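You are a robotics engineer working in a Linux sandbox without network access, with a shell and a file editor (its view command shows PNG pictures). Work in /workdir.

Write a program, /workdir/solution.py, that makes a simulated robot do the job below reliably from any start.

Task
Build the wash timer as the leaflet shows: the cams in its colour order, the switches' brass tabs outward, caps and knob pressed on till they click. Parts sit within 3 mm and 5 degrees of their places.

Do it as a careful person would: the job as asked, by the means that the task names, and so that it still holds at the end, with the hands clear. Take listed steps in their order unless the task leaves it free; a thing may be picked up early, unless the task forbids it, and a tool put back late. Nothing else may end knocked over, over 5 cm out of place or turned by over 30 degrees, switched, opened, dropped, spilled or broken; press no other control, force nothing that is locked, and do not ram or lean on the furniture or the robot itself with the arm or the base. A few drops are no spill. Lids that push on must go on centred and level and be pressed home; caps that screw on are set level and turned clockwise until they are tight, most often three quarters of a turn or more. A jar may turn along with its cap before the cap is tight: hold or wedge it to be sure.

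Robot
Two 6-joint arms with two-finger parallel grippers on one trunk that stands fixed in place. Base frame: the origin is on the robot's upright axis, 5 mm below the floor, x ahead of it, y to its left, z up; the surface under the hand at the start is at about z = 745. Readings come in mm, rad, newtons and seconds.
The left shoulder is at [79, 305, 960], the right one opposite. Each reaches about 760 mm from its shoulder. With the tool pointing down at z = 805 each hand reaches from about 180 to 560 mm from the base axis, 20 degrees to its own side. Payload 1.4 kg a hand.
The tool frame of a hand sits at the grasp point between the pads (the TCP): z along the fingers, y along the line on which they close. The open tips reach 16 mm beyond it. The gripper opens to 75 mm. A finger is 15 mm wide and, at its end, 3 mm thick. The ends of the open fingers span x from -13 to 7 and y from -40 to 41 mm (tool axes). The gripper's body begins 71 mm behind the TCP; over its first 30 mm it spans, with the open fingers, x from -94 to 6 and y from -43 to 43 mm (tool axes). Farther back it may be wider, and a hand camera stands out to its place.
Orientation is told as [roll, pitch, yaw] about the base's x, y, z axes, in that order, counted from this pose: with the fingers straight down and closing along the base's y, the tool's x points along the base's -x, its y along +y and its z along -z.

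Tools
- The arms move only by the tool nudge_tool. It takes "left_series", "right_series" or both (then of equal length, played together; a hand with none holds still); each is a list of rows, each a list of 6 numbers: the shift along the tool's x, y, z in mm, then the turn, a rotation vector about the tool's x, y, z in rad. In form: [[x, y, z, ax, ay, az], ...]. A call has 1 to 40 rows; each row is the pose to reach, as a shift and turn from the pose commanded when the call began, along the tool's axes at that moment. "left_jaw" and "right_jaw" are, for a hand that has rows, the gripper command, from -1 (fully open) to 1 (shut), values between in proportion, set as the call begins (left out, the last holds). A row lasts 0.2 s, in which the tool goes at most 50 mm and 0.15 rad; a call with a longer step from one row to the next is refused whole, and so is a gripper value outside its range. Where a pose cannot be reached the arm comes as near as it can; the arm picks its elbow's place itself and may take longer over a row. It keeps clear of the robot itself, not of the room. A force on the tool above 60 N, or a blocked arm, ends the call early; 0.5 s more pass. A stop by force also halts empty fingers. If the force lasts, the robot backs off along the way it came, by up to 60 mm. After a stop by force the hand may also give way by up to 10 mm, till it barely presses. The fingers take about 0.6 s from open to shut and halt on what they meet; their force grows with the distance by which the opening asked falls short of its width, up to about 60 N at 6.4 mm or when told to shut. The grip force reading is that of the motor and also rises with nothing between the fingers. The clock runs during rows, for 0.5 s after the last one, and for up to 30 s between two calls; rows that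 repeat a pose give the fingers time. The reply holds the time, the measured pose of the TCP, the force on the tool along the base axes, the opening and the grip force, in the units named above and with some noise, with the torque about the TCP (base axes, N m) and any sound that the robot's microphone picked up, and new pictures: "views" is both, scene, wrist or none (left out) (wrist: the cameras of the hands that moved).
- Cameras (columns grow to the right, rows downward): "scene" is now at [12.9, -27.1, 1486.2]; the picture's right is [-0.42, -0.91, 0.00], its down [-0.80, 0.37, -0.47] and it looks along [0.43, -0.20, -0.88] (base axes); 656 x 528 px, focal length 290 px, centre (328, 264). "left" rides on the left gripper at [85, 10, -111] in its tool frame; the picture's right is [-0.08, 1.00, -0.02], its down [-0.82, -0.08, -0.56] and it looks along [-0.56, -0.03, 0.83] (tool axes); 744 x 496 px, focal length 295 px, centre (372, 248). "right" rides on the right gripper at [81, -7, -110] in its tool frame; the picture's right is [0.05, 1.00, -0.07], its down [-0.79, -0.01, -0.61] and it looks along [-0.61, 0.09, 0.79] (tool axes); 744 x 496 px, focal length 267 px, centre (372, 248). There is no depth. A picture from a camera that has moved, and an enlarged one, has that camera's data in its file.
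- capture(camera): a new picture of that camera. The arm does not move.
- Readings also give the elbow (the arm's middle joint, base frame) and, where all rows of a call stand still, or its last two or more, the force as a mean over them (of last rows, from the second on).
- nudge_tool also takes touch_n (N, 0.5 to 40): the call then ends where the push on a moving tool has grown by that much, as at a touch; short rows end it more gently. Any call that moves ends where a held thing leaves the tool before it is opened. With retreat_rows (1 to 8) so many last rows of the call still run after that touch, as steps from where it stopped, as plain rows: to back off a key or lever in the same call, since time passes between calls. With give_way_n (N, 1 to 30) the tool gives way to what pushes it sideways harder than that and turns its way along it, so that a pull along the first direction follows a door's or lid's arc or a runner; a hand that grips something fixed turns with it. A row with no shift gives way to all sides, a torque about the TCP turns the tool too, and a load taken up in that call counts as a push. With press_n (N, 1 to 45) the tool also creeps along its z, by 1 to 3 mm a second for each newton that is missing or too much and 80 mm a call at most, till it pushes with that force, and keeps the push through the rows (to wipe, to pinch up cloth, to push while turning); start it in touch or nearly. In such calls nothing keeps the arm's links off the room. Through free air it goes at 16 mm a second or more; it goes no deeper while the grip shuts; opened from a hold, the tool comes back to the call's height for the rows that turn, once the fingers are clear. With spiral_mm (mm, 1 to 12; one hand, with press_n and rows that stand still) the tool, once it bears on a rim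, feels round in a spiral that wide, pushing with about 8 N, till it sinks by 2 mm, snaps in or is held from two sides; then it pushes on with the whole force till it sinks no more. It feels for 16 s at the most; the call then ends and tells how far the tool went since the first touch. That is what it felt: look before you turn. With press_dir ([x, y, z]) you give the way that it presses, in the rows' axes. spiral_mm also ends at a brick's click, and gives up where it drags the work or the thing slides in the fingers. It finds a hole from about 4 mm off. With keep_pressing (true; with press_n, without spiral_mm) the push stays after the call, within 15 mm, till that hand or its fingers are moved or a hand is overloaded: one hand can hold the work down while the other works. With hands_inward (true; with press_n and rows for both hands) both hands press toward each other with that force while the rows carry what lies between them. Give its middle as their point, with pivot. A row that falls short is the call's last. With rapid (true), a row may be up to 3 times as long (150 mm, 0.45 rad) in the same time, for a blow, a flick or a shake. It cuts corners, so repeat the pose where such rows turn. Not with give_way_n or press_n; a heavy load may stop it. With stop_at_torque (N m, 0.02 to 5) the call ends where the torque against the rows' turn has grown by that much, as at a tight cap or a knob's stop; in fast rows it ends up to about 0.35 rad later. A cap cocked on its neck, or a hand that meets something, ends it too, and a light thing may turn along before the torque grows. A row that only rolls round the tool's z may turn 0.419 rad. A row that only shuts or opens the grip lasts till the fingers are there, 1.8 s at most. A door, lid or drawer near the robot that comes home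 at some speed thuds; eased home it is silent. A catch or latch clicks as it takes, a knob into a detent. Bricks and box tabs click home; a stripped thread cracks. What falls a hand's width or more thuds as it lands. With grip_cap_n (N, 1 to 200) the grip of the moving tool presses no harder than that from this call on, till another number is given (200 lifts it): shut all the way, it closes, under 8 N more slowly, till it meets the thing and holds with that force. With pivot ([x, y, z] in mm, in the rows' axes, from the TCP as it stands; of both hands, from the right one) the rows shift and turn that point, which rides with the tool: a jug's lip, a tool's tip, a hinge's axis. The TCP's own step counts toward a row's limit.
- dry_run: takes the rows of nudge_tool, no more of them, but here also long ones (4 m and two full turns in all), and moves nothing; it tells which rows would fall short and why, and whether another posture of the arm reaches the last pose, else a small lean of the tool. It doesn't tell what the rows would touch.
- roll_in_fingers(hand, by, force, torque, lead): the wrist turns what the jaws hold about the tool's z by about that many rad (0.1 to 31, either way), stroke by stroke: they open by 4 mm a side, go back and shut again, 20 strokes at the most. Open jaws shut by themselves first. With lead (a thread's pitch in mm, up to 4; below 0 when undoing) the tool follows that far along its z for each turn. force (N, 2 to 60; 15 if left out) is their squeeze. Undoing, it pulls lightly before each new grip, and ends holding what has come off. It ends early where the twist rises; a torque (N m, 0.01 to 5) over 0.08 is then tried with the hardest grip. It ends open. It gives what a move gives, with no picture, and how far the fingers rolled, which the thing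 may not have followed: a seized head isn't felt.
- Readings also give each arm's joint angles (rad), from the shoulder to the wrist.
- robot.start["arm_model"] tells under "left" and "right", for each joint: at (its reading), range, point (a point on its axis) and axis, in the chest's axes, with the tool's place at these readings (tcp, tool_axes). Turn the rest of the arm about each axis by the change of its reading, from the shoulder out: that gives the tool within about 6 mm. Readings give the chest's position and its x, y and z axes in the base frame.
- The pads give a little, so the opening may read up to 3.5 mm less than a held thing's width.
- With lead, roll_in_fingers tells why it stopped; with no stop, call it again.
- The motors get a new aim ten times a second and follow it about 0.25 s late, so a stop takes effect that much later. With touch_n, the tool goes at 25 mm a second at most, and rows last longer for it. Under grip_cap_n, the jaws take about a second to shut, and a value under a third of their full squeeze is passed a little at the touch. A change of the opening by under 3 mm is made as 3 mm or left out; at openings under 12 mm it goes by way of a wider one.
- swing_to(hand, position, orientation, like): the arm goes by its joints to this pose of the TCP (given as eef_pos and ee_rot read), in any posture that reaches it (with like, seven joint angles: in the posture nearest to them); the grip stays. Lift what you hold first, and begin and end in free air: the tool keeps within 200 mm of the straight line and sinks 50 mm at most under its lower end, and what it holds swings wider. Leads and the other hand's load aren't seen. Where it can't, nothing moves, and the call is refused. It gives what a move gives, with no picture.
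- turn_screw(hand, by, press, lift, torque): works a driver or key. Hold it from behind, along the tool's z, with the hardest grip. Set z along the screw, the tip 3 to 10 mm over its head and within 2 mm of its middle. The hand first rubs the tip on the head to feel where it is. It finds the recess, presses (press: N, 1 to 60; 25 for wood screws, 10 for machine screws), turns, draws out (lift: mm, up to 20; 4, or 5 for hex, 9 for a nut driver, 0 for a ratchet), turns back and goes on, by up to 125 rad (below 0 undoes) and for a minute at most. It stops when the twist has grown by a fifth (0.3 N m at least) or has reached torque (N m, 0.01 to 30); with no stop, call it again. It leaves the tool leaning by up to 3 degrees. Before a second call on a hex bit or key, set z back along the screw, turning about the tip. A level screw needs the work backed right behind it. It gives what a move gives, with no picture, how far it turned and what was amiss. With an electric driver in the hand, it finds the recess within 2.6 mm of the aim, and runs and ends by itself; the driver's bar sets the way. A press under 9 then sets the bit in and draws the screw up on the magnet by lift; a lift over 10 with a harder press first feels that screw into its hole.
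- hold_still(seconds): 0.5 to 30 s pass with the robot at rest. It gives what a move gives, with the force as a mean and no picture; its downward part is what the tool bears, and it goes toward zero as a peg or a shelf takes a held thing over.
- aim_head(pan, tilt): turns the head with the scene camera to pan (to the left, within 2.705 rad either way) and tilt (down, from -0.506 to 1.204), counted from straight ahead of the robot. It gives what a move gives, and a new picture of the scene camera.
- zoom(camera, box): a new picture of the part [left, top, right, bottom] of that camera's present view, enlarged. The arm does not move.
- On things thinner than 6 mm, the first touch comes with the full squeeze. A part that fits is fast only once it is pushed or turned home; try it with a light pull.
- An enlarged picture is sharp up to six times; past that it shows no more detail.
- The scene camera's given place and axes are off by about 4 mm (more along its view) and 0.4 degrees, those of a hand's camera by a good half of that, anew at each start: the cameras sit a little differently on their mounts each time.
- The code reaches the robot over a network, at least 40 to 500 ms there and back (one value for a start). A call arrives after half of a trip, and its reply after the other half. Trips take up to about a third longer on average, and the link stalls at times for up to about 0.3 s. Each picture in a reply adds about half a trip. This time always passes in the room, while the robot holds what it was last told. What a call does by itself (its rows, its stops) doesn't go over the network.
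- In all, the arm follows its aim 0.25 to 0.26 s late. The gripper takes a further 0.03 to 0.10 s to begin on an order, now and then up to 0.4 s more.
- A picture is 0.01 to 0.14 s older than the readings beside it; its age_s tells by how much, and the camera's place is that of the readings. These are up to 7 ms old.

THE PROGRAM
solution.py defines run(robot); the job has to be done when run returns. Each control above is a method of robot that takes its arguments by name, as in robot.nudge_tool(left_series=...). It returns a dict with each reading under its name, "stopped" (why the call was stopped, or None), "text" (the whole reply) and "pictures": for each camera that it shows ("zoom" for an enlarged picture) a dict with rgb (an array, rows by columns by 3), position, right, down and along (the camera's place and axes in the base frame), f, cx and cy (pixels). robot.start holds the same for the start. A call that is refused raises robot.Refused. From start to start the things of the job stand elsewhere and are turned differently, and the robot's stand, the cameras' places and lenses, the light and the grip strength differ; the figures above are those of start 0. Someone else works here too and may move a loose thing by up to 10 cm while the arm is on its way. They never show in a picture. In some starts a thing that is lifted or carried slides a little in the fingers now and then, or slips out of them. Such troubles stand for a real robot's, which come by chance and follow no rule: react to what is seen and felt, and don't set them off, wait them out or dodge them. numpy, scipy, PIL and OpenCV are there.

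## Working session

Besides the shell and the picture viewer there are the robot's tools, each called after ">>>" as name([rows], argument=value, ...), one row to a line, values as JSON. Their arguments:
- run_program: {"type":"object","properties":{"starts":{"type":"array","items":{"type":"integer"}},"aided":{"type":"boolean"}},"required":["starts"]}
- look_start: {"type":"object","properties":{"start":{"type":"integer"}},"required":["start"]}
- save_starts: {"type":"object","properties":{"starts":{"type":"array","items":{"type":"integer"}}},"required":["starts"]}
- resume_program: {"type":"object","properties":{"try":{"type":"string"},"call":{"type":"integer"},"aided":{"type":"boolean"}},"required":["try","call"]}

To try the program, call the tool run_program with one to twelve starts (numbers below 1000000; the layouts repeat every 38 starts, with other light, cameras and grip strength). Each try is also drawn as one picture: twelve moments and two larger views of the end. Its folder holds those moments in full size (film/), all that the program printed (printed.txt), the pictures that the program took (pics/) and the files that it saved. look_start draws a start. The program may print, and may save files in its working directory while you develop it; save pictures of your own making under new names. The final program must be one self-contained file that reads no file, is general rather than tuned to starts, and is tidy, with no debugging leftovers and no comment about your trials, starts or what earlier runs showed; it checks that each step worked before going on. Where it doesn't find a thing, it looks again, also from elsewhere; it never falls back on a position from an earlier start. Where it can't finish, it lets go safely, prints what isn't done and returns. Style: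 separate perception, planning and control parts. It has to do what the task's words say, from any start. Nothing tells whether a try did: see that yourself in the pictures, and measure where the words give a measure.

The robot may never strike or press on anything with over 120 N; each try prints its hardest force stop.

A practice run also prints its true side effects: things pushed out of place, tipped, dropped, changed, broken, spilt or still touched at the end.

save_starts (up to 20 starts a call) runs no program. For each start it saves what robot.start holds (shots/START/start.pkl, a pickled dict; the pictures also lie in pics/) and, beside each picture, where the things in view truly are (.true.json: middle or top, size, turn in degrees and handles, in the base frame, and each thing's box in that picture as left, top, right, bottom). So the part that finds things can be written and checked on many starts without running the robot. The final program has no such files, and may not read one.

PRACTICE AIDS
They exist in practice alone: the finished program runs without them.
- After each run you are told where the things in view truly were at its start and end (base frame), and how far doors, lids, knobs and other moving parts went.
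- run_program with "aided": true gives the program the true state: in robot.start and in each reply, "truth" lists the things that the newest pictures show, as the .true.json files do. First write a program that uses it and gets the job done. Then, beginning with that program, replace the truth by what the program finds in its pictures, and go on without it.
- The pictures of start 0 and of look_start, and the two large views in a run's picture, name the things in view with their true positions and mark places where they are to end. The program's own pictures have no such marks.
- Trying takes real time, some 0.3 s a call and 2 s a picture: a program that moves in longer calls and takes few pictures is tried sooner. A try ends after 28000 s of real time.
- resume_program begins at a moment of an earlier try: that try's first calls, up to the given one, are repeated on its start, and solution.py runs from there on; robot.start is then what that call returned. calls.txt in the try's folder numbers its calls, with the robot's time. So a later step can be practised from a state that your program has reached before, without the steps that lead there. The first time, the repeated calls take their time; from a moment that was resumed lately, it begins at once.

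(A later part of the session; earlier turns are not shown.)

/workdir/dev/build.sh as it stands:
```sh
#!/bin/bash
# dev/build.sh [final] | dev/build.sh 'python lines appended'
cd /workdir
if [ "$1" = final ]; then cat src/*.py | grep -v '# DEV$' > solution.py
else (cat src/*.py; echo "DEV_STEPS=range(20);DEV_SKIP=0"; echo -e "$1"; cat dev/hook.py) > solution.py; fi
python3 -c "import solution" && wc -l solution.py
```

```bash
cd /workdir && cat src/50*.py
```

```text
# ==================================================================================================
# PLANNING
# ==================================================================================================

FULL_OPENING = 75.0
TIP = np.array([-3.5, 0.0, 16.0])                 # middle of the fingers' ends, in the tool frame
FINGER = np.array([[16, -10.5, 3, 3], [0, -24, 5, 5], [-15, -38, 6, 8], [-58, -80, 7, 24]], float)
"""Sections of a finger: z, least x, greatest x, thickness."""
TRAVEL_HEIGHT = 175.0                             # clears the gearbox
BASE_PLATE = (np.eye(4), rectangle(-120, -470, 178, 470), 910.0)      # of the robot, with a margin
TILTS = np.array([-24, -12, 0, 10, 18, 26, 32, 37, 42]) * DEG
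AZIMUTHS = np.arange(24) * 15 * DEG


@dataclass(eq=False)
class Seat:
    """Where a part belongs on the gearbox, and the height at which it meets its shaft or posts."""

    kind: Kind
    x: float
    z: float
    entry: float
    clicks: bool = False

    @property
    def pose(self):
        return level_pose(self.x, 0, self.z)


def assembly_steps(colours):
    """The leaflet's steps in their order."""
    seats = [Seat(RATCHET, 0, DECK, SHAFT_TOP)]
    for layer, colour in enumerate(colours):
        z = PLINTH + layer * PLATE
        seats += [Seat(SWITCH, PIN_X, z, PIN_TOP), Seat(CAMS[colour], 0, z, SHAFT_TOP)]
    top = DECK + PILLAR + PLATE
    seats += [Seat(SPACER, x, DECK, POST_TOP) for x in (POST_X, -POST_X)]
    seats += [Seat(BRIDGE, 0, DECK + PILLAR, SHAFT_TOP)]
    seats += [Seat(CAP, x, top, POST_TOP, clicks=True) for x in (POST_X, -POST_X)]
    return seats + [Seat(DIAL, 0, top, SHAFT_TOP), Seat(KNOB, 0, top + PLATE, SHAFT_TOP, True)]


class Obstacles:
    """Things in the way, each as a convex outline and the height of its top."""

    def __init__(self, blocks):
        """A block is a pose, an outline in its frame and the top in its frame."""
        self.normals, self.offsets, self.tops = [], [], []
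        for pose, outline, top in blocks:
            corners = apply(pose, at_height(outline, top))
            normals = polar(1, yaw_of(pose) + np.arange(12) * np.pi / 6)
            self.normals.append(normals)
            self.offsets.append((corners[:, :2] @ normals.T).max(0))
            self.tops.append(corners[:, 2].max())
        self.normals, self.offsets = np.array(self.normals), np.array(self.offsets)
        self.tops = np.array(self.tops)

    def distances(self, points, which=slice(None)):
        """Per obstacle and point, the distance as seen from above."""
        return (self.normals[which] @ points[:, :2].T - self.offsets[which, :, None]).max(1)

    def gaps(self, points, radii=0.0):
        """Per obstacle, how far it is from the nearest of some spheres; 20 stands for far."""
        near = (self.tops > points[:, 2].min() - 20) & (self.distances(points[:1])[:, 0] < 230)
        apart = np.maximum(self.distances(points, near), points[:, 2] - self.tops[near, None])
        gaps = np.full(len(near), 20.0)
        gaps[near] = (apart - radii).min(1, initial=20.0)
        return gaps


@dataclass
class World:
    """What is known of the table and the things on it."""

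    gearbox: np.ndarray
    leaflet: np.ndarray
    trays: list = field(default_factory=list)
    loose: list = field(default_factory=list)
    fitted: list = field(default_factory=list)
    reserved: list = field(default_factory=list)  # outlines within which nothing is set down
    known_table: np.ndarray = None                # outline of what has been seen to bear things

    @property
    def table(self):
        return self.gearbox[2, 3]

    def tray_outlines(self):
        return [apply(tray, at_height(TRAY.outline, 0))[:, :2] for tray in self.trays]

    def floor(self, point):
        in_tray = any(distance_to(outline, point) < 0 for outline in self.tray_outlines())
        return self.table + TRAY_FLOOR * in_tray

    def take_in(self, view, gearbox, missing, found):
        """Notes where gearbox and trays are in a view. Gives those of the missing parts it shows."""
        self.gearbox = level_pose(*gearbox[:2, 3], self.table, yaw_of(gearbox))
        trays = find_trays(view, self.table, yaw_of(self.leaflet) + np.pi / 2)
        if len(trays) >= len(self.trays) + bool(found):
            self.trays = trays
        taken = [footprint(GEARBOX, gearbox), *(footprint(part.kind, part.pose) for part in found)]
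        return find_parts(view, missing, WORK_AREA, self.table, view.colour(ring(gearbox, 125, 0)), taken)

    def set_loose(self, parts):
        self.loose, self.reserved = parts, []
        for part in parts:
            part.pose = level_pose(*part.place[:2], self.floor(part.place), yaw_of(part.pose))
        if self.known_table is None:
            self.known_table = outline_of(np.vstack([
                footprint(GEARBOX, self.gearbox), *self.tray_outlines(),
                *(footprint(part.kind, part.pose) for part in parts)]))

    def obstacles(self, without=(), seat=None):
        """Everything but the given parts and the shaft, pins or post of a seat; loose parts first."""
        things = [(part.kind, part.pose) for part in self.loose if part not in without]
        things += [(each.kind, self.gearbox @ each.pose) for each in self.fitted]
        blocks = [(pose, footprint(kind, np.eye(4)), kind.height) for kind, pose in things]
        blocks += [(self.gearbox, prism.outline, prism.z1 + 1) for prism in GEARBOX.shape
                   if prism.planes is not None and not (
                       seat and prism.z1 > 60 and abs(prism.outline[:, 0].mean() - seat.x) < 1)]
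        sides = np.stack([TRAY.outline, np.roll(TRAY.outline, 1, 0)], 1)
        blocks += [(tray, np.vstack([1.015 * side, 0.985 * side]), TRAY_RIM)
                   for tray in self.trays for side in sides]
        blocks += [(tray, peg, TRAY_RIM + 1) for peg in TRAY_PEGS
                   for tray in sorted(self.trays, key=lambda tray: tray[1, 3])[:1]]
        blocks += [(levelled(self.leaflet), rectangle(-220, back - 10, 220, 200),
                    (back + 25) * np.tan(LEAFLET_LEAN)) for back in range(0, 150, 25)]
        return Obstacles([*blocks, BASE_PLATE])


def hand_solids(opening):
    """Corners of the convex pieces of the hand, in the tool frame."""
    pieces = [[[x, y, z] for x in (-95, 8) for y in (-80, 80) for z in (-58, -200)]]
    for sign in (-1, 1):
        for sections in zip(FINGER + [1.5, 0, 0, 0], FINGER[1:]):
            pieces.append([[x, sign * (opening / 2 + y), z] for z, x0, x1, thick in sections
                           for x in (x0 - 1.5, x1 + 1.5) for y in (-1, 1.5 * thick + 1)])
    return np.array(pieces)


def hand_spheres():
    """Small spheres that cover the shut hand: centres, radii, and the way each moves on opening."""
    spheres = []
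    for z in (16, 13, 10, 6, 2, -3, -9, -16, -24, -34, -46):
        x0, x1, thick = (np.interp(-z, -FINGER[:, 0], FINGER[:, k]) for k in (1, 2, 3))
        spheres += [[x, sign * y, z, (16 - z) / 15, sign] for x in np.linspace(x0, x1, 6)
                    for y in (0, thick) for sign in (-1, 1)]
    spheres += [[x, y, -80, 9, 0] for x in np.linspace(-88, 0, 6) for y in np.linspace(-60, 60, 7)]
    spheres += [[x, 0, -118, 12, 0] for x in (0, 20, 40, 60)]
    spheres += [[x, y, z, 6, 0] for x, z in ((80, -112), (98, -100), (111, -115), (98, -132))
                for y in (-20, 0, 20)]
    spheres += [[-44, 0, z, 42, 0] for z in (-135, -170, -210)]
    spheres = np.array(spheres, float)
    return spheres[:, :3], spheres[:, 3], np.outer(spheres[:, 4], [0, 0.5, 0])


HAND_CENTRES, HAND_RADII, HAND_OPENS = hand_spheres()


def hand_gaps(obstacles, tool, opening):
    return obstacles.gaps(apply(tool, HAND_CENTRES + HAND_OPENS * opening), HAND_RADII)


def hand_clearance(obstacles, tool, opening):
    return hand_gaps(obstacles, tool, opening).min()


def tool_pose(spot, azimuth, tilt):
    """The fingers' ends at a spot, pointing down and by tilt towards the azimuth."""
    rotation = rot_z(azimuth) @ rot_y(np.pi - tilt)
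    bite = TIP + [min(5.5, 9 * tilt), 0, 0]       # tilted fingers bite with their low corner
    lowest = min((rotation @ [x, 0, TIP[2]])[2] for x in FINGER[0, 1:3])
    return make_pose(rotation, np.asarray(spot, float) - [*(rotation @ bite)[:2], lowest])


def grip_of(kind, azimuth):
    """Where the fingers' ends take a part that they meet at this azimuth, and its width there."""
    if kind in (SWITCH, BRIDGE):
        if abs(wrap(azimuth, np.pi)) < DEG:
            return (0, 0, 0), 44.0 if kind is SWITCH else 34.0
        return None
    height, width = {SPACER: (34, 16.0), CAP: (2.5, 16.0), KNOB: (4, 30.0), RATCHET: (0, 50.0),
                     DIAL: (0, 56.0)}.get(kind, (0, 46.0))
    return (0, 0, height), width


@dataclass
class Grasp:
    side: str
    kind: Kind
    tilt: float
    azimuth: float                                # in the part's frame

    @property
    def pose(self):
        """The tool in the part's frame."""
        return tool_pose(grip_of(self.kind, self.azimuth)[0], self.azimuth, self.tilt)

    @property
    def width(self):
        return grip_of(self.kind, self.azimuth)[1]

    @property
    def opening(self):
        return self.width + 8

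    def likeness(self):
        """By side, tilt and azimuth: how like this one each grasp is, from 0 to 1."""
        apart = np.hypot(2 * (TILTS[:, None] - self.tilt), wrap(AZIMUTHS - self.azimuth))
        return np.array([(side == self.side) * np.exp(-(apart / 0.5) ** 2) for side in SIDES])


def posture_cost(model, tool):
    """Infinite where an arm cannot take a pose, and high where it barely can."""
    margin = model.margin(tool)
    return np.inf if margin < 4 * DEG else max(0.0, 1 - margin / (20 * DEG)) ** 2


def grasp_costs(models, kind, pose, obstacles, rise=0.0):
    """Cost of each grasp (by side, tilt and azimuth) of a part at a pose and up to rise above."""
    costs = np.full((len(SIDES), len(TILTS), len(AZIMUTHS)), np.inf)
    for (row, column), _ in np.ndenumerate(costs[0]):
        if grip_of(kind, AZIMUTHS[column]):
            grasp = Grasp("", kind, TILTS[row], AZIMUTHS[column])
            tool = pose @ grasp.pose
            reach = [max(posture_cost(each, raised(tool, z)) for z in {0, rise}) for each in models]
            if min(reach) < np.inf:
                room = hand_clearance(obstacles, raised(tool, 3), grasp.opening)
                cramp = np.inf if room < -1 else max(0.0, 1 - room / 4) ** 2 * 2
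                costs[:, row, column] = np.array(reach) + cramp + 2 * (grasp.tilt - 0.1) ** 2
    return costs


def grasp_at(kind, costs):
    side, row, column = np.unravel_index(costs.argmin(), costs.shape)
    return Grasp(SIDES[side], kind, TILTS[row], AZIMUTHS[column])


def by_turn(costs):
    """Costs of grasps for each of the turns of the part that the azimuths give."""
    return np.stack([np.roll(costs, -turn, -1) for turn in range(len(AZIMUTHS))])


def free_spots(world, part, obstacles, count=4):
    """Places to set a part down for either arm or for both, with the turns in which it fits."""
    grid = np.stack(np.meshgrid(*(np.arange(*limits, 15) for limits in WORK_AREA.T)), -1)
    grid = grid[distance_to(world.known_table, grid) < -25]
    room = np.min([*obstacles.distances(grid), *(distance_to(area, grid) for area in world.reserved)],
                  0) - grip_of(part.kind, 0)[1] / 2
    grid, room = grid[room > 14], room[room > 14]
    left, right = (np.abs(length(grid - SHOULDERS[side][:2]) - 360) for side in SIDES)
    rim = along_outline(footprint(part.kind, np.eye(4)), 8)[0]
    spots = []
    for remoteness in (np.maximum(left, right), left + right / 3, right + left / 3):
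        wanted = len(spots) + count
        for spot in grid[np.argsort(remoteness + 4 * np.maximum(0, 30 - room))]:
            if len(spots) < wanted and all(length(spot - pose[:2, 3]) > 45 for pose, _ in spots):
                rims = [spot + rim @ rot_z(turn)[:2, :2].T for turn in AZIMUTHS]
                fits = [obstacles.distances(each).min() > 9
                        and distance_to(world.known_table, each).max() < 10 for each in rims]
                if any(fits):
                    spots.append((level_pose(*spot, world.floor(spot)), np.array(fits)))
    return spots


def resting_place(models, world, held):
    """A free place at which a hand can set down what it holds."""
    obstacles, grasp = world.obstacles([held.part]), held.grasp
    poses = [spot @ level_pose(0, 0, 0, turn)
             for spot, fits in free_spots(world, held.part, obstacles) for turn in AZIMUTHS[fits]]

    def cost(pose):
        tool = pose @ invert(held.pose)
        return (posture_cost(models[SIDES.index(grasp.side)], tool)
                + max(0, 4 - hand_clearance(obstacles, raised(tool, 3), grasp.opening)))

    return min([*poses, held.part.pose], key=cost)


@dataclass
class Move:
    """Take a part with a grasp, and fit it in a turn or else set it down at a stopover."""

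    cost: float
    part: Part
    grasp: Grasp
    turn: float = 0.0
    stopover: np.ndarray = None

    @property
    def side(self):
        return self.grasp.side


class Routes:
    """The cheapest ways of one kind of part to its seat, with stopovers to change grip or hand."""

    STOPOVER_COST = 2.0

    def __init__(self, models, world, part, seat):
        self.models, self.kind = models, part.kind
        self.obstacles = world.obstacles([part])
        fitting = grasp_costs(models, self.kind, world.gearbox @ seat.pose,
                              world.obstacles([part], seat), seat.entry - seat.z + 10)
        steep = np.maximum(0, np.abs(TILTS[:, None] / DEG - 5) - 5) ** 2 / 70
        alike = np.abs(wrap(AZIMUTHS, self.kind.period or AZIMUTHS[1])) < DEG
        self.fitting = by_turn(fitting + steep)
        self.fitting[~alike] = np.inf
        self.world, self.part = world, part
        self.spots, self.setting_down = [], np.full((1, *self.fitting.shape), np.inf)

    def add_stopovers(self):
        self.spots = free_spots(self.world, self.part, self.obstacles)
        if not self.spots:
            return
        stand_in = CAMS["red"] if self.kind in (SWITCH, BRIDGE) else self.kind
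        there = np.stack([by_turn(grasp_costs(self.models, stand_in, pose, self.obstacles))
                          for pose, _ in self.spots])
        there[~np.stack([fits for _, fits in self.spots])] = np.inf
        there[..., [not grip_of(self.kind, azimuth) for azimuth in AZIMUTHS]] = np.inf
        for _ in range(3):
            onward = (2 * there + self.from_hand()).min((2, 3, 4), keepdims=True)
            self.setting_down = there + onward + self.STOPOVER_COST

    def from_hand(self):
        return np.minimum(self.fitting.min(0), self.setting_down.min((0, 1)))

    def first_move(self, penalties=0.0, aside=False):
        """The first move on the cheapest way; with aside, on one that begins with a stopover."""
        taking = grasp_costs(self.models, self.kind, self.part.pose, self.obstacles) + penalties
        at_best = taking.min() + self.fitting.min() + self.STOPOVER_COST
        if aside or (taking + self.from_hand()).min() > at_best:
            self.add_stopovers()
        if aside:
            self.fitting[:] = np.inf
        costs = taking + self.from_hand()
        choice = (..., *np.unravel_index(costs.argmin(), costs.shape))
        fitting, setting_down = self.fitting[choice], self.setting_down[choice]
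        move = Move(costs.min(), self.part, grasp_at(self.kind, costs), AZIMUTHS[fitting.argmin()])
        if setting_down.min() < fitting.min():
            spot, turn = np.unravel_index(setting_down.argmin(), setting_down.shape)
            move.stopover = self.spots[spot][0] @ level_pose(0, 0, 0, AZIMUTHS[turn])
        return move


@dataclass
class Drag:
    """Press the shut fingers on a flat part and pull it along, to bring it within reach."""

    cost: float
    part: Part
    side: str
    rotation: np.ndarray                          # of the tool
    handle: np.ndarray                            # where the fingers press, in the part's frame
    way: np.ndarray = None

    def tool(self, pose):
        """The tool's pose when the low corner of the fingers is on the part at this pose."""
        corners = at_height(rectangle(FINGER[0, 1], -3, FINGER[0, 2], 3), TIP[2]) @ self.rotation.T
        low = corners[corners[:, 2] < corners[:, 2].min() + 1].mean(0)
        return make_pose(self.rotation, apply(pose, self.handle) - low)

    def trail(self, pose, way):
        """The part's poses every 5 mm of the way: it trails behind the fingers."""
        gyration = 0.9 * length(footprint(self.part.kind, np.eye(4))).mean()
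        poses, step = [pose], 5 * unit(way)
        for _ in range(round(length(way) / 5)):
            lever = (poses[-1][:3, :3] @ self.handle) * [1, 1, 0]
            turn = np.cross(lever, step) / (gyration**2 + lever @ lever)
            poses.append(shifted(turned(poses[-1], turn, apply(poses[-1], self.handle)), step))
        return poses


def drag_starts(models, part, obstacles):
    """For each arm and each of a flat part's holes, or its near rim, the best way to press on it."""
    for side, model in zip(SIDES, models):
        outward = unit((part.place - SHOULDERS[side]) * [1, 1, 0])
        near_rim = -(grip_of(part.kind, 0)[1] / 2 - 11) * (outward @ part.pose[:3, :3])[:2]
        handles = {BRIDGE: [(-POST_X, 0), (0, 0), (POST_X, 0)], SWITCH: [(0, -PIN_Y), (0, PIN_Y)]}
        for handle in handles.get(part.kind, [(0, 0), near_rim]):
            drags = []
            for swing, tilt, roll in product((-20, 0, 20), (30, 34, 38, 42, 46, 50), range(-80, 81, 20)):
                rotation = (rot_z(np.arctan2(outward[1], outward[0]) + swing * DEG)
                            @ rot_y(np.pi - tilt * DEG) @ rot_z(roll * DEG))
                cost = (handle is near_rim) + (abs(swing) + abs(roll) + 4 * (tilt - 30)) / 80
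                drag = Drag(cost, part, side, rotation, np.r_[handle, PLATE])
                tool = drag.tool(part.pose)
                drag.cost += 2 * posture_cost(model, raised(tool, 15))
                if drag.cost < np.inf and hand_clearance(obstacles, tool, 0) > 3:
                    drags.append(drag)
            yield from sorted(drags, key=lambda drag: drag.cost)[:1]


def best_preparation(models, world, part):
    """How to make a part easy to take: cost, drag (if any), parts in the way, and the area needed."""
    others = [other for other in world.loose if other is not part]
    fixed, everything = world.obstacles(world.loose), world.obstacles([part])
    rim = at_height(along_outline(footprint(part.kind, np.eye(4)), 6)[0], 1)
    core = rim * (1 - 5 / length(rim))[:, None]     # the ends may brush along a tray's rim
    allowed = np.minimum(everything.gaps(apply(part.pose, core)) - 2, 11)
    allowed[len(others):] = np.minimum(allowed[len(others):], 1)

    def option(drag, poses, touched):
        costs = grasp_costs(models, part.kind, poses[-1], fixed)
        grasp = grasp_at(part.kind, costs)
        tool = raised(poses[-1] @ grasp.pose, 3)
        if costs.min() < np.inf:
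            touched, rest = touched | (hand_gaps(everything, tool, grasp.opening) < 3), costs.min()
        else:
            rest = length(poses[-1][:3, 3] - SHOULDERS[drag.side]) / 40 if drag else np.inf
        blockers = [other for other, hit in zip(others, touched) if hit]
        effort = 1 + drag.cost + length(drag.way) / 250 if drag else 0 if blockers else np.inf
        swept = np.vstack([ring(tool, 45, 0), *(apply(pose, rim) for pose in poses)])
        return effort + 3 * rest + 2.5 * len(blockers), drag, blockers, outline_of(swept)

    options = [option(None, [part.pose], np.zeros(len(allowed), bool))]
    for start in drag_starts(models, part, fixed) if part.kind.height == PLATE else []:
        headings = at_height(polar(1, AZIMUTHS), 0)
        for heading in headings[headings @ unit(part.place - SHOULDERS[start.side]) < 0.3]:
            poses, touched = start.trail(part.pose, 220 * heading)[::2], False
            for count, pose in enumerate(poses):
                tool = start.tool(pose)
                touched = (touched | (everything.gaps(apply(pose, core)) < allowed)
                           | (hand_gaps(everything, tool, 0) < 3))
                if (touched[len(others):].any() or distance_to(world.known_table, tool[:3, 3]) > 0
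                        or posture_cost(models[SIDES.index(start.side)], tool) == np.inf):
                    break
                if count > 2 and count % 2:
                    drag = replace(start, way=10 * count * heading)
                    options.append(option(drag, poses[:count + 1], touched))
    return min(options, key=lambda each: each[0])


def next_action(models, world, seats, penalties=0.0):
    """The move or drag that comes next on the way to filling the first of these seats."""
    parts = [part for part in world.loose if part.kind is seats[0].kind]
    if not parts:
        raise Trouble(f"the {seats[0].kind.name} is not in sight")
    action = min((Routes(models, world, part, seats[0]).first_move(penalties) for part in parts),
                 key=lambda move: move.cost)
    if action.cost > 5.5:
        cost, drag, blockers, area = min((best_preparation(models, world, part) for part in parts),
                                         key=lambda each: each[0])
        if cost + 2 < action.cost and not blockers:
            return drag
        cleared = replace(world, reserved=[*world.reserved, area])
        for blocker in blockers if cost + 2 < action.cost else []:
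            seat = next(seat for seat in seats if seat.kind is blocker.kind)
            move = Routes(models, cleared, blocker, seat).first_move(penalties, aside=True)
            if move.cost < np.inf:
                return move
    if action.cost == np.inf:
        raise Trouble(f"the {seats[0].kind.name} is out of reach")
    return action


def widest_opening(obstacles, tool, width):
    """How far to open the fingers round a part without meeting its neighbours."""
    return max((min(width + more, FULL_OPENING) for more in (16, 12, 8)),
               key=lambda opening: min(3, hand_clearance(obstacles, raised(tool, 3), opening)))


def viewing_poses(model, world, count):
    """Poses from which a hand's camera sees the gearbox, as unlike each other as can be."""
    middle, obstacles = apply(world.gearbox, [0, 0, 60]), world.obstacles()
    poses = []
    for azimuth, tilt, height, across, down in product(
            AZIMUTHS, (-0.2, 0.15, 0.5), (170, 215), (-0.45, 0, 0.45), (-0.5, -0.2)):
        tool = tool_pose([0, 0, world.table + height], azimuth, tilt)
        camera = tool @ model.mount
        ray = camera[:3, :3] @ [across, down, 1]
        tool = shifted(tool, middle - camera[:3, 3] - ray * (middle[2] - camera[2, 3]) / ray[2])
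        if model.margin(tool) > 8 * DEG and hand_clearance(obstacles, tool, FULL_OPENING) > 19:
            poses.append(tool)
    if len(poses) < count:
        return []
    joints = np.array([model.joints(pose) for pose in poses]) * [2, 1, 1, 1, 1.5, 0.6]
    chosen = [length(joints - joints.mean(0)).argmin()]
    while len(chosen) < count:
        chosen.append(length(joints[:, None] - joints[chosen]).min(1).argmax())
    return [poses[index] for index in chosen[:1] + sorted(chosen[1:], key=lambda k: joints[k, 5])]
```

```bash
cd /workdir && cat src/70*.py src/80*.py
```

```text
# ==================================================================================================
# CONTROL: what a hand does with the parts
# ==================================================================================================

@dataclass
class Held:
    part: Part
    grasp: Grasp
    pose: np.ndarray                              # of the part, in the tool frame

    @property
    def kind(self):
        return self.part.kind


class Hand:
    """An arm with its camera, and the part that it holds."""

    HOVER = 7.0
    DRAG_FORCE = 3.5
    PRESS_FORCES = (6, 12, 19, 26, 32, 38, 43, 48)
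    SEARCH = [(0, 0), (0, 0), *polar(1.1, np.arange(4) * np.pi / 2),
              *polar(1.9, (np.arange(6) + 0.5) * np.pi / 3)]

    def __init__(self, link, side):
        self.arm = Arm(link, side)
        self.eye = HandEye(self.arm)
        self.held = None

    def travel(self, world, tool, opening=None):
        hang = 34 if self.held and self.held.kind is SPACER else 0
        self.arm.travel(tool, world.table + TRAVEL_HEIGHT + hang, opening)

    def calibrate(self, world):
        """Learns the arm's errors from views of the gearbox. Tells whether these agree."""
        arm, sightings = self.arm, []
        for pose in viewing_poses(arm.model, world, 10):
            self.travel(world, pose, FULL_OPENING)
            camera = self.eye.own_place(world.gearbox)
            if camera.score > 0.65:
                sightings.append((arm.joints, camera.pose))
                if len(sightings) in (1, 3):
                    arm.model, _ = arm.model.fitted_to(sightings)
        if len(sightings) < 6:
            return False
        arm.model, misses = arm.model.fitted_to(sightings)
        NOTE("calibrated", True, worst=misses, zeros=arm.model.zeros / DEG, shift=arm.model.shift, mount=(arm.model.mount - arm.model.given_mount)[:3, 3])  # DEV
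        NOTE("sightings", side=arm.side, sightings=sightings, mount=arm.model.given_mount)  # DEV
        return (misses < 5).sum() >= 6

    def take(self, world, part, grasp):
        """Picks a part up. Tells whether it lay as planned; if not, it only corrects the part."""
        arm, kind = self.arm, part.kind
        opening = widest_opening(world.obstacles([part]), part.pose @ grasp.pose, grasp.width)
        tips = grip_of(kind, grasp.azimuth)[0][2]
        self.travel(world, raised(part.pose @ grasp.pose, 66 - tips / 2), opening)
        seen = self.eye.lying(part, 22)
        NOTE("seen", True, d=difference(seen, part.pose) / [1, 1, 1, DEG, DEG, DEG])  # DEV
        if not kind.period:
            seen = turned(seen, UP * (yaw_of(part.pose) - yaw_of(seen)), seen[:3, 3])
        if abs(difference(seen, part.pose)[5]) > 8 * DEG:
            part.pose = level_pose(*part.place, yaw_of(seen))
            return False
        above = kind.height - tips + 8
        arm.move(raised(seen @ grasp.pose, 60 - tips / 2), raised(seen @ grasp.pose, above))
        first = seen  # DEV
        seen = self.eye.lying(Part(kind, seen), 6)
        NOTE("seen2", True, d=difference(seen, first) / [1, 1, 1, DEG, DEG, DEG], miss=difference(raised(seen @ grasp.pose, above), arm.tool) / [1, 1, 1, DEG, DEG, DEG])  # DEV
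        arm.settle(raised(seen @ grasp.pose, above - 2), 3.0)
        arm.move(raised(seen @ grasp.pose, 0 if tips else -2.5), speed=20, free=False)
        NOTE("down", True, miss=difference(seen @ grasp.pose, arm.tool) / [1, 1, 1, DEG, DEG, DEG])  # DEV
        self.shut_on(part, grasp, seen)
        arm.move(raised(arm.tool, 25))
        self.look_at_held()
        NOTE("taken", True, w=arm.opening, d=difference(self.held.pose, invert(grasp.pose)) / [1, 1, 1, DEG, DEG, DEG])  # DEV
        return True

    def shut_on(self, part, grasp, pose):
        self.arm.grip(0)
        if not grasp.width - 8 < self.arm.opening < grasp.width + 2:
            self.arm.grip(self.arm.opening + 8)
            raise Trouble(f"the fingers missed the {part.kind.name}")
        pose = invert(self.arm.tool) @ pose
        self.held = Held(part, grasp, shifted(pose, [0, -pose[1, 3], 0]))

    def drag(self, world, drag):
        """Pulls a part along with the shut fingers pressed on it, and sees where it has got to."""
        arm, part = self.arm, drag.part
        self.travel(world, raised(drag.tool(part.pose), 55), 0)
        seen = self.eye.lying(part, 22)
        if abs(difference(seen, part.pose)[5]) > 8 * DEG:
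            part.pose = level_pose(*part.place, yaw_of(seen))
            return
        arm.move(raised(drag.tool(seen), 50), raised(drag.tool(seen), 16))
        seen = self.eye.lying(Part(part.kind, seen), 6)
        arm.settle(raised(drag.tool(seen), 6), 2.0)
        arm.move(raised(drag.tool(seen), -4), speed=20, free=False)
        start, force = arm.tool, -self.DRAG_FORCE * UP
        arm.push(arm.joints, force)
        NOTE("pressed", True, miss=difference(arm.tool, drag.tool(seen)) / [1, 1, 1, DEG, DEG, DEG])  # DEV
        arm.follow(arm.line(start, shifted(start, drag.way), 30), free=False,
                   force=force + 0.4 * self.DRAG_FORCE * unit(drag.way))
        arm.push(arm.joints, np.zeros(3))
        expected = drag.trail(seen, difference(arm.tool, start)[:3] * [1, 1, 0])[-1]
        arm.move(raised(arm.tool, 55))
        pose = self.eye.lying(Part(part.kind, expected), 35)
        NOTE("trail", True, way=drag.way, d=difference(pose, expected) / [1, 1, 1, DEG, DEG, DEG])  # DEV
        part.pose = level_pose(*part.place + difference(pose, seen)[:3] * [1, 1, 0], yaw_of(pose))

    def check_grip(self):
        if self.held and self.arm.opening < self.held.grasp.width - 8:
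            name, self.held = self.held.kind.name, None
            raise Trouble(f"the {name} has slipped out")

    def look_at_held(self):
        self.check_grip()
        self.held.pose = self.eye.held(self.held.kind, self.held.pose)

    def let_go(self, rise):
        self.arm.grip(self.held.grasp.opening)
        self.held = None
        self.arm.move(raised(self.arm.tool, rise), speed=40, free=False)

    def set_down(self, world, spot):
        """Sets the held part down at a spot, unless something lies there."""
        arm, held = self.arm, self.held
        self.travel(world, raised(spot, 62) @ invert(held.pose))
        self.look_at_held()
        if not self.eye.is_free(held, spot):
            world.reserved.append(footprint(held.kind, spot))
            raise Trouble("something lies where a part was to be set down")
        arm.move(raised(spot, 20) @ invert(held.pose))
        arm.move(raised(spot, -7) @ invert(held.pose), speed=25, free=False)
        pose = arm.tool @ held.pose
        NOTE("set", True, d=difference(pose, spot) / [1, 1, 1, DEG, DEG, DEG])  # DEV
        held.part.pose = level_pose(*pose[:2, 3], spot[2, 3], yaw_of(pose))
        self.let_go(30)

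    def aim(self, world, gearbox, entry):
        """Trims the wrist until lowering the shoulder alone brings the part to the entry.

        Gives the gearbox's pose and the shoulder's angle at the entry.
        """
        arm, held = self.arm, self.held
        lever = POST_X / 2 if held.kind is BRIDGE else PIN_Y if held.kind.period else 0
        for tolerance in (0.6, 0.6, 0.7, 0.8, 0.9, 1.0, np.inf):
            self.check_grip()
            gearbox = self.eye.gearbox(gearbox, world.fitted, held, 4)
            miss = difference(gearbox @ entry, arm.tool @ held.pose)
            jacobian = arm.model.jacobian(arm.joints, held.pose[:3, 3])[[0, 1, 2, 5]]
            step = np.zeros(6)
            step[[1, 3, 4, 5]] = np.linalg.solve(jacobian[:, [1, 3, 4, 5]], miss[[0, 1, 2, 5]])
            trim = step * [0, 0, 0, 1, 1, 1]
            NOTE("aim", True, miss=miss / [1, 1, 1, DEG, DEG, DEG], left=jacobian @ trim / [1, 1, 1, DEG], trim=trim[3:] / DEG)  # DEV
            if length(jacobian @ trim * [1, 1, 0, lever]) < tolerance:
                break
            arm.follow([arm.joints + trim])
        return gearbox, arm.joints[1] + step[1]

    def thread(self, world, gearbox, seat, turn):
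        """Brings the hovering part onto its shaft, pins or post. Gives the gearbox's pose."""
        arm, held = self.arm, self.held

        def nod(angle):
            step = (angle - arm.joints[1]) * np.eye(6)[1]
            arm.follow(np.linspace(arm.joints, arm.joints + step, 5)[1:], free=False)

        def offset():
            return (invert(gearbox) @ arm.tool @ held.pose)[:3, 3] - [seat.x, 0, seat.entry]

        for x, y in self.SEARCH:
            gearbox, touch = self.aim(world, gearbox, level_pose(seat.x + x, y, seat.entry, turn))
            per_mm = -1 / arm.model.jacobian(arm.joints, held.pose[:3, 3])[2, 1]
            for depth in (6, 10):
                if offset()[2] > -3.5:
                    nod(touch + per_mm * depth)
                    NOTE("tap", True, depth=depth, at=offset())  # DEV
            self.look_at_held()
            gearbox = self.eye.gearbox(gearbox, world.fitted, held, 4)
            NOTE("tapped", True, kind=held.kind.name, at=difference(invert(gearbox) @ arm.tool @ held.pose, level_pose(seat.x, 0, seat.entry, turn)) / [1, 1, 1, DEG, DEG, DEG], az=(invert(gearbox) @ arm.tool)[:2, 0])  # DEV
            if offset()[2] < -2 and length(offset()[:2]) < 2.5:
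                return gearbox
            nod(arm.joints[1] - per_mm * (self.HOVER - offset()[2]))
        raise Trouble(f"the {held.kind.name} does not go on")

    def put_on(self, world, seat, turn):
        """Puts the held part on its seat and lets go."""
        held, gearbox, clicks = self.held, world.gearbox, self.arm.link.clicks

        def tool_at(height):
            return gearbox @ level_pose(seat.x, 0, height, turn) @ invert(held.pose)

        self.travel(world, tool_at(SHAFT_TOP + 32))
        self.look_at_held()
        gearbox = self.eye.gearbox(gearbox, world.fitted, held, 15)
        NOTE("gearbox", True, d=difference(gearbox, world.gearbox) / [1, 1, 1, DEG, DEG, DEG])  # DEV
        world.gearbox = level_pose(*gearbox[:2, 3], world.table, yaw_of(gearbox))
        self.arm.move(tool_at(SHAFT_TOP + 24), tool_at(seat.entry + self.HOVER), speed=35)
        gearbox = self.thread(world, gearbox, seat, turn)
        self.lower(gearbox, seat, turn, clicks)

    def lower(self, gearbox, seat, turn, clicks):
        """Takes the threaded part down to its seat, and lets go."""
        arm, held = self.arm, self.held
        height = (invert(gearbox) @ arm.tool @ held.pose)[2, 3]
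        start, end = (gearbox @ level_pose(seat.x, 0, z, turn) @ invert(held.pose)
                      for z in (height, seat.z - 1))
        if seat.clicks:
            self.press(raised(arm.tool, -2), clicks)
        else:
            arm.follow(arm.line(start, end, 25), free=False)
        NOTE("lowered", True, at=difference(invert(gearbox) @ arm.tool @ held.pose, level_pose(seat.x, 0, seat.z, turn)) / [1, 1, 1, DEG, DEG, DEG])  # DEV
        self.let_go(max(30, SHAFT_TOP - 10 - seat.z))

    def press(self, tool, clicks):
        """Presses down from a pose, ever harder, until more than so many clicks have been heard."""
        arm = self.arm
        for force in self.PRESS_FORCES:
            heard = arm.link.clicks > clicks
            arm.push(arm.model.joints(tool), -UP * force)
            NOTE("press", True, f=force, at=difference(arm.tool, tool) / [1, 1, 1, DEG, DEG, DEG], F=np.array(arm.read("contact_force")))  # DEV
            if heard or arm.link.clicks > clicks and force > 20:
                break
        arm.push(arm.model.joints(tool), np.zeros(3))

    def inspect(self, world, seat, move):
        """Looks at a seat from above it. Gives the gearbox's pose and the part's, if it is on."""
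        tool = world.gearbox @ level_pose(seat.x, 0, SHAFT_TOP + 40, move.turn) @ move.grasp.pose
        for first_look in (True, False):
            if not first_look or length(difference(tool, self.arm.tool)[:2]) > 20:
                self.travel(world, tool)
            try:
                gearbox = self.eye.gearbox(world.gearbox, world.fitted + [seat], None, 10)
            except Trouble:
                continue
            match = self.eye.seated(gearbox, world.fitted, seat, move.turn)
            NOTE("seated", True, kind=seat.kind.name, score=match.score, at=difference(match.pose, level_pose(seat.x, 0, seat.z, move.turn)) / [1, 1, 1, DEG, DEG, DEG])  # DEV
            if match.score > 0.6 and match.pose[2, 3] > seat.z - PLATE / 2:
                return gearbox, match.pose
        raise Trouble(f"the {seat.kind.name} is not to be seen on its seat")

    def make_sure(self, world, seat, move, clicks):
        """Checks that a part is home, square and, if it should, has clicked; else sets it right."""
        arm = self.arm
        for _ in range(4):
            gearbox, pose = self.inspect(world, seat, move)
            home = pose[2, 3] < seat.z + 2.5
            askew = seat.kind.period and abs(wrap(yaw_of(pose) - move.turn)) > 3.5 * DEG
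            if arm.link.clicks > clicks if seat.clicks else home and not askew:
                return
            tool = gearbox @ level_pose(*pose[:3, 3], move.turn) @ move.grasp.pose
            if seat.clicks:
                top = apply(gearbox @ pose, [0, 0, seat.kind.height])
                tool = tool_pose(top, yaw_of(gearbox) + move.turn + move.grasp.azimuth, move.grasp.tilt)
                self.travel(world, raised(tool, 20), 0)
                arm.settle(raised(tool, 5), 1.5)
                arm.move(raised(tool, -4), speed=20, free=False)
                self.press(raised(arm.tool, -1), clicks)
                arm.move(raised(arm.tool, 30), free=False)
                arm.grip(move.grasp.opening)
            else:
                arm.settle(raised(tool, seat.kind.height + 4), 2.0)
                arm.move(raised(tool, 1), speed=20, free=False)
                self.shut_on(move.part, move.grasp, gearbox @ pose)
                self.look_at_held()
                self.lower(gearbox, seat, move.turn, clicks)
        raise Trouble(f"the {seat.kind.name} does not go home")


# ==================================================================================================
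# THE JOB
# ==================================================================================================

class Job:
    OUTLOOKS = [(1.6, 0.0), (2.1, -0.3), (2.1, 0.3)]      # bearing of the parked arms, head's turn

    def __init__(self, robot):
        self.link = Link(robot)
        self.head = HeadEye(self.link)
        self.hands = {side: Hand(self.link, side) for side in SIDES}
        self.parked = dict.fromkeys(SIDES)                # each arm's bearing, while it is parked
        self.world, self.steps = None, []

    @property
    def models(self):
        return [hand.arm.model for hand in self.hands.values()]

    @property
    def seats_left(self):
        return self.steps[len(self.world.fitted):]

    def park(self, sides=SIDES, bearing=OUTLOOKS[0][0]):
        table = self.world.table if self.world else TABLE_GUESS + 40
        for side in sides:
            if self.parked[side] != bearing:
                self.hands[side].arm.park(table + TRAVEL_HEIGHT, bearing)
                self.parked[side] = bearing

    def call_on(self, side):
        """The hand that is to work next, with the other one out of its way."""
        self.park([other for other in SIDES if other != side and not self.parked[other]])
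        self.parked[side] = None
        return self.hands[side]

    def read_table(self, view, gearbox):
        """Sets the world up from the first view that shows the gearbox and the leaflet."""
        leaflet = find_leaflet(view, gearbox[2, 3])
        colours = read_leaflet(view, leaflet.pose)
        NOTE("leaflet", True, score=leaflet.score, colours=colours)  # DEV
        if leaflet.score > 0.5 and colours:
            self.steps = assembly_steps(colours)
            self.steps = [seat for k, seat in enumerate(self.steps) if k in DEV_STEPS] + [seat for k, seat in enumerate(self.steps) if k not in DEV_STEPS]  # DEV
            self.world = World(levelled(gearbox), leaflet.pose)

    def survey(self):
        """Finds all things anew with the head camera; what is missing, from other outlooks."""
        found, gearbox_seen = [], False
        for bearing, pan in self.OUTLOOKS:
            self.park(SIDES, bearing)
            self.head.turn(pan)
            view, world = self.head.view(), self.world
            if world:
                gearbox = find_gearbox(view, world.table, assembly_shape(world.fitted), [world.gearbox])
            else:
                gearbox = find_gearbox(view, TABLE_GUESS, GEARBOX.shape)
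            if gearbox.score > 0.55 and not world:
                self.read_table(view, gearbox.pose)
            if gearbox.score <= 0.55 or not self.world:
                continue
            gearbox_seen = True
            missing = Counter(seat.kind for seat in self.seats_left) - Counter(part.kind for part in found)
            found += self.world.take_in(view, gearbox.pose, missing, found)
            NOTE("survey", True, g=gearbox.score, n=len(found), of=len(self.seats_left), low=sorted((round(part.score, 2), part.kind.name) for part in found)[:2])  # DEV
            if len(found) == len(self.seats_left):
                break
        self.head.turn(0)
        if not gearbox_seen:
            raise Trouble("the gearbox or the leaflet is not to be seen")
        self.world.set_loose(found)

    def calibrate(self, side):
        for _ in range(4):
            try:
                agreed = self.call_on(side).calibrate(self.world)
            except Trouble:
                agreed = False
            self.park()
            if not self.head.gearbox_unmoved(self.world):
                self.survey()
            elif agreed:
                return
        raise Trouble(f"the {side} hand cannot tell where it is")

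    def free_hands(self):
        """Sets down what a hand still holds."""
        for hand in self.hands.values():
            for _ in range(5):
                try:
                    hand.check_grip()
                    if hand.held:
                        hand.set_down(self.world, resting_place(self.models, self.world, hand.held))
                except Trouble as trouble:
                    NOTE("trouble", True, what="(freeing) " + str(trouble))  # DEV
                    continue

    def place(self, seat):
        """Gets a part onto a seat, in as many moves as that takes."""
        world, penalties = self.world, np.zeros((len(SIDES), len(TILTS), len(AZIMUTHS)))
        fitting, clicks, troubles = None, self.link.clicks, []
        for _ in range(24):
            action = None
            try:
                wanted = sum(other.kind is seat.kind for other in self.seats_left)
                if fitting and sum(part.kind is seat.kind for part in world.loose) < wanted:
                    move, fitting = fitting, None
                    return self.call_on(move.side).make_sure(world, seat, move, clicks)
                action = next_action(self.models, world, self.seats_left, penalties)
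                hand = self.call_on(action.side)
                NOTE("move", True, kind=action.part.kind.name, side=action.side, cost=action.cost, **(dict(drag=action.handle) if isinstance(action, Drag) else dict(tilt=action.grasp.tilt / DEG, stop=action.stopover is not None)))  # DEV
                if isinstance(action, Drag):
                    hand.drag(world, action)
                elif not hand.take(world, action.part, action.grasp):
                    continue
                elif action.stopover is not None:
                    hand.set_down(world, action.stopover)
                else:
                    fitting = action
                    hand.put_on(world, seat, action.turn)
                    world.loose.remove(action.part)
            except Trouble as trouble:
                NOTE("trouble", True, what=str(trouble))  # DEV
                troubles.append(trouble)
                if len(troubles) > 6:
                    raise
                if isinstance(action, Move):
                    penalties += action.grasp.likeness()
                self.free_hands()
                self.survey()
        raise Trouble(f"no way was found for the {seat.kind.name}")

    def build(self):
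        self.survey()
        for side in SIDES:
            self.calibrate(side)
        for seat in self.steps:
            if len(self.world.fitted) >= len(DEV_STEPS): break  # DEV
            self.place(seat)
            self.world.fitted.append(seat)


def run(robot):
    job = Job(robot)
    try:
        job.build()
        print("The wash timer is built.")
    except Trouble as trouble:
        left = [seat.kind.name for seat in job.seats_left] if job.world else ["all parts"]
        print(f"Stopped: {trouble}. Not fitted: {', '.join(left)}.")
    try:
        job.free_hands()
        job.park()
    except Trouble as trouble:
        print(f"The hands could not be drawn back: {trouble}.")
```

```bash
cd /workdir && dev/build.sh && cat dev/t2.py dev/fake.py dev/dv.py dev/lg.py dev/ov.py dev/cr.py dev/n.sh dev/ed.py && python3 -m pyflakes solution.py 2>&1 | head
```

```text
2212 solution.py
exec(open('dev/dv.py').read())
ALL=[*CAMS.values(),RATCHET,DIAL,SWITCH,BRIDGE,SPACER,CAP,KNOB];ims=[];R={}
for s in (map(int,sys.argv[1:]) if sys.argv[1:] else SS):
    p=mos(s);t=time.time();v=View(p);g=find_gearbox(v,TABLE_GUESS);t1=time.time()-t;tr=p['truth'];z=g.pose[2,3]
    white=v.colour(ring(g.pose,125,0))
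    parts=find_parts(v,{k:k.count for k in ALL},WORK_AREA,z,white,[footprint(GEARBOX,g.pose)],least=0)
    print(s,'gear %.2f'%g.score,g.pose[:3,3]-[*tr[0]['centre'][:2],tr[0]['foot_top_z'][0]],'t %.1f %.1f'%(t1,time.time()-t));out=[]
    for q in sorted(parts,key=lambda q:ALL.index(q.kind)):
        c=apply(q.pose,[4*(q.kind is SWITCH),0,0]);T=[t for t in tr if q.kind.name in t['name']];o=f'{q.kind.name[:3]} {q.score:.2f}'
        if T:
            t=min(T,key=lambda t:length(c[:2]-t['centre'][:2]));d=length(c[:2]-t['centre'][:2]);a=wrap(yaw_of(q.pose)/DEG-t['yaw'],360) if q.kind.period else 0
            if d>22 or abs(a)>4: o+=f' !{d:.0f},{a:.0f}'
        else: o+=' r%.0f'%min(length(c[:2]-[60,300]),length(c[:2]-[60,-300]))
        out.append(o)
    print('  ',', '.join(out));R[s]=(g.pose,[(q.kind.name,q.pose) for q in parts])
    I=np.clip(plan_of(v,WORK_AREA,z+10,1).image,0,255).astype(np.uint8)
    for q in parts: cv2.polylines(I,[np.int32(footprint(q.kind,q.pose)-WORK_AREA[0])],True,(255,0,255),1)
    ims.append(I)
mont(ims[:4],2,'tmp/m.png',.6);pickle.dump(R,open('tmp/found.pkl','wb'))
exec(open('dev/t4.py').read())
class Fake:
    Refused=KeyError
    def __init__(s,n=0):
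        s.start=pickle.load(open(f'shots/{n}/start.pkl','rb'));s.r=dict(s.start);s.r['stopped']=None;s.T={h:Kinematics(h).forward(np.delete(s.r[h+'_joint angles'],2)) for h in SIDES};s.path=[]
    def set(s,h,T):
        s.T[h]=T;s.r[h+'_joint angles']=np.insert(Kinematics(h).inverse(T),2,0);return s.r
    def swing_to(s,hand,position,orientation,like): return s.set(hand,Kinematics(hand).forward(np.delete(like,2)))
    def nudge_tool(s,**k):
        h=[h for h in SIDES if h+'_series' in k][0];R=np.array([[0]*6]+k[h+'_series']);d=np.diff(R,axis=0)
        Ts=[s.T[h]@make_pose(from_rotvec(r[3:]),r[:3]) for r in R];a=[length(difference(x,y)[3:]) for x,y in zip(Ts,Ts[1:])];s.path+=Ts
        if length(d[:,:3]).max()>50 or length(d[:,3:]).max()>.15: print('  over',len(R),length(d[:,:3]).max(),length(d[:,3:]).max(),length(d[:,3:]).argmax(),max(a))
        return s.set(h,Ts[-1])
if 'fake' in sys.argv[0]:
  for s in (13,19):
    w=world(s);l=Link(Fake(s))
    for h in SIDES:
        H=Hand(l,h);H.arm.park(950)
        for p in viewing_poses(H.arm.model,w,9): H.travel(w,p)
        H.arm.park(950)
# offline helpers: exec(open('dev/dv.py').read())
import sys,glob,pickle,time; sys.path.insert(0,'dev')
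NOTE=SHOW=lambda *a,**k:None
for _f in sorted(glob.glob('src/*.py')): exec(compile(open(_f).read(),_f,'exec'))
from ld import load,rgb
from mont import mont
np.set_printoptions(precision=2,suppress=True,linewidth=170)
SS=[0,6,7,11,12,13,14,15,16,17,18,19]
def mos(s): return pickle.load(open(f'tmp/mos{s}.pkl','rb'))
def draw(I,v,shape,T,scale=1,col=None,r=14):
    P,D,W=v.edges(shape,T)
    if not len(P): return I
    u,t=v.trace(T,P,D);s=v.support(u,t)
    for a,b in zip(u,s): cv2.circle(I,tuple(int(round(c)) for c in ((a+.5)*scale-.5)*16),r,col or ((0,255,0) if b>.3 else (255,0,0)),-1,cv2.LINE_AA,4)
    return I
def rectify(v,T,z,half,step):
    g=np.arange(-half,half,step)+step/2;x,y=np.meshgrid(g,-g)
    return np.clip(v.sample(v.project(apply(T,np.stack([x,y,0*x+z],-1)))),0,255).astype(np.uint8)
exec(open('dev/dv.py').read())
import os
from PIL import Image
def NOTE(*a,**k): pass
def SHOW(*a,**k): pass
ALL=[*CAMS.values(),RATCHET,DIAL,SWITCH,BRIDGE,SPACER,CAP,KNOB];K={k.name:k for k in ALL}
STEPS=assembly_steps('red white blue yellow green orange'.split())
class Run:
    def __init__(s,name):
        s.dir=sorted(glob.glob('runs/'+name.replace(':','_start').rjust(3,'0')))[-1];s.L=pickle.load(open(s.dir+'/log.pkl','rb'))
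        s.files=sorted((f for f in glob.glob(s.dir+'/pics/*.png') if not os.path.basename(f).startswith('000_')),key=lambda f:int(os.path.basename(f).split('_')[0]))
        s.shows={e['pic']:e for e in s.L if e['tag']=='show'}
    def tag(s,t): return [e for e in s.L if e['tag']==t]
    def rgb(s,n): return np.array(Image.open(s.files[n-1]).convert('RGB'))
    def view(s,n):
        e=s.shows[n];return View(dict(rgb=s.rgb(n),f=e['f'],cx=e['c'][0],cy=e['c'][1]),e['cam'],e['blockers'])
    def shape(s,n):
        e=s.shows[n];return K[e['kind']].shape if 'kind' in e else assembly_shape(STEPS[:e.get('seats',0)])
    def over(s,n,pose=None):
        e=s.shows[n];I=draw(s.rgb(n),s.view(n),s.shape(n),e['pose'] if pose is None else pose)
        return cv2.putText(I,'%d %s %.2f'%(n,e['what'],e['score']),(5,20),0,.7,(255,0,255),2)
exec(open('dev/lg.py').read())
# ov.py cols scale run:start pic pic ... run:start pic ...
ims=[]
for a in sys.argv[3:]:
    if ':' in a: R=Run(a)
    else: ims.append(R.rgb(int(a[1:])) if a[0]=='r' else R.over(int(a)))
mont(ims,int(sys.argv[1]),'tmp/m.png',float(sys.argv[2]))
exec(open('dev/lg.py').read())
# cr.py cols run:start pics : crops round the fitted part
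ims=[]
for a in sys.argv[2:]:
    if ':' in a: R=Run(a);continue
    n=int(a);e=R.shows[n];v=R.view(n);u=v.project(surroundings(K[e['kind']],e['pose'],3));c=(u.min(0)+u.max(0))/2;h=(u.max(0)-u.min(0)).max()/2;s=190/h
    I=cv2.resize(R.rgb(n),None,fx=s,fy=s,interpolation=cv2.INTER_CUBIC);I=(255*(I/255)**.6).astype(np.uint8);I=draw(I,v,R.shape(n),e['pose'],s,r=14)
    ims.append(cv2.putText(cv2.getRectSubPix(I,(380,380),tuple(c*s)),'%d %s %.2f'%(n,e['what'],e['score']),(5,20),0,.6,(255,0,255),2))
mont(ims,int(sys.argv[1]),'tmp/m.png',1)
#!/bin/bash
# n.sh run:start pattern [from to]
awk -v a=${3:-0} -v b=${4:-99999} '$1>=a && $1<=b' runs/${1/:/_start}/notes.txt | grep -E "$2" | cut -c1-140
def sub(f,*pairs):
    import glob
    f=glob.glob(f'/workdir/src/{f}*')[0];s=open(f).read()
    for a,b in zip(pairs[::2],pairs[1::2]):
        if isinstance(a,tuple):
            i=s.index(a[0]);j=s.index(a[1],i) if a[1] else len(s);s=s[:i]+b+s[j:]
        else:
            assert a in s,(f,a);s=s.replace(a,b)
    open(f,'w').write(s)
python3.13: No module named pyflakes
```

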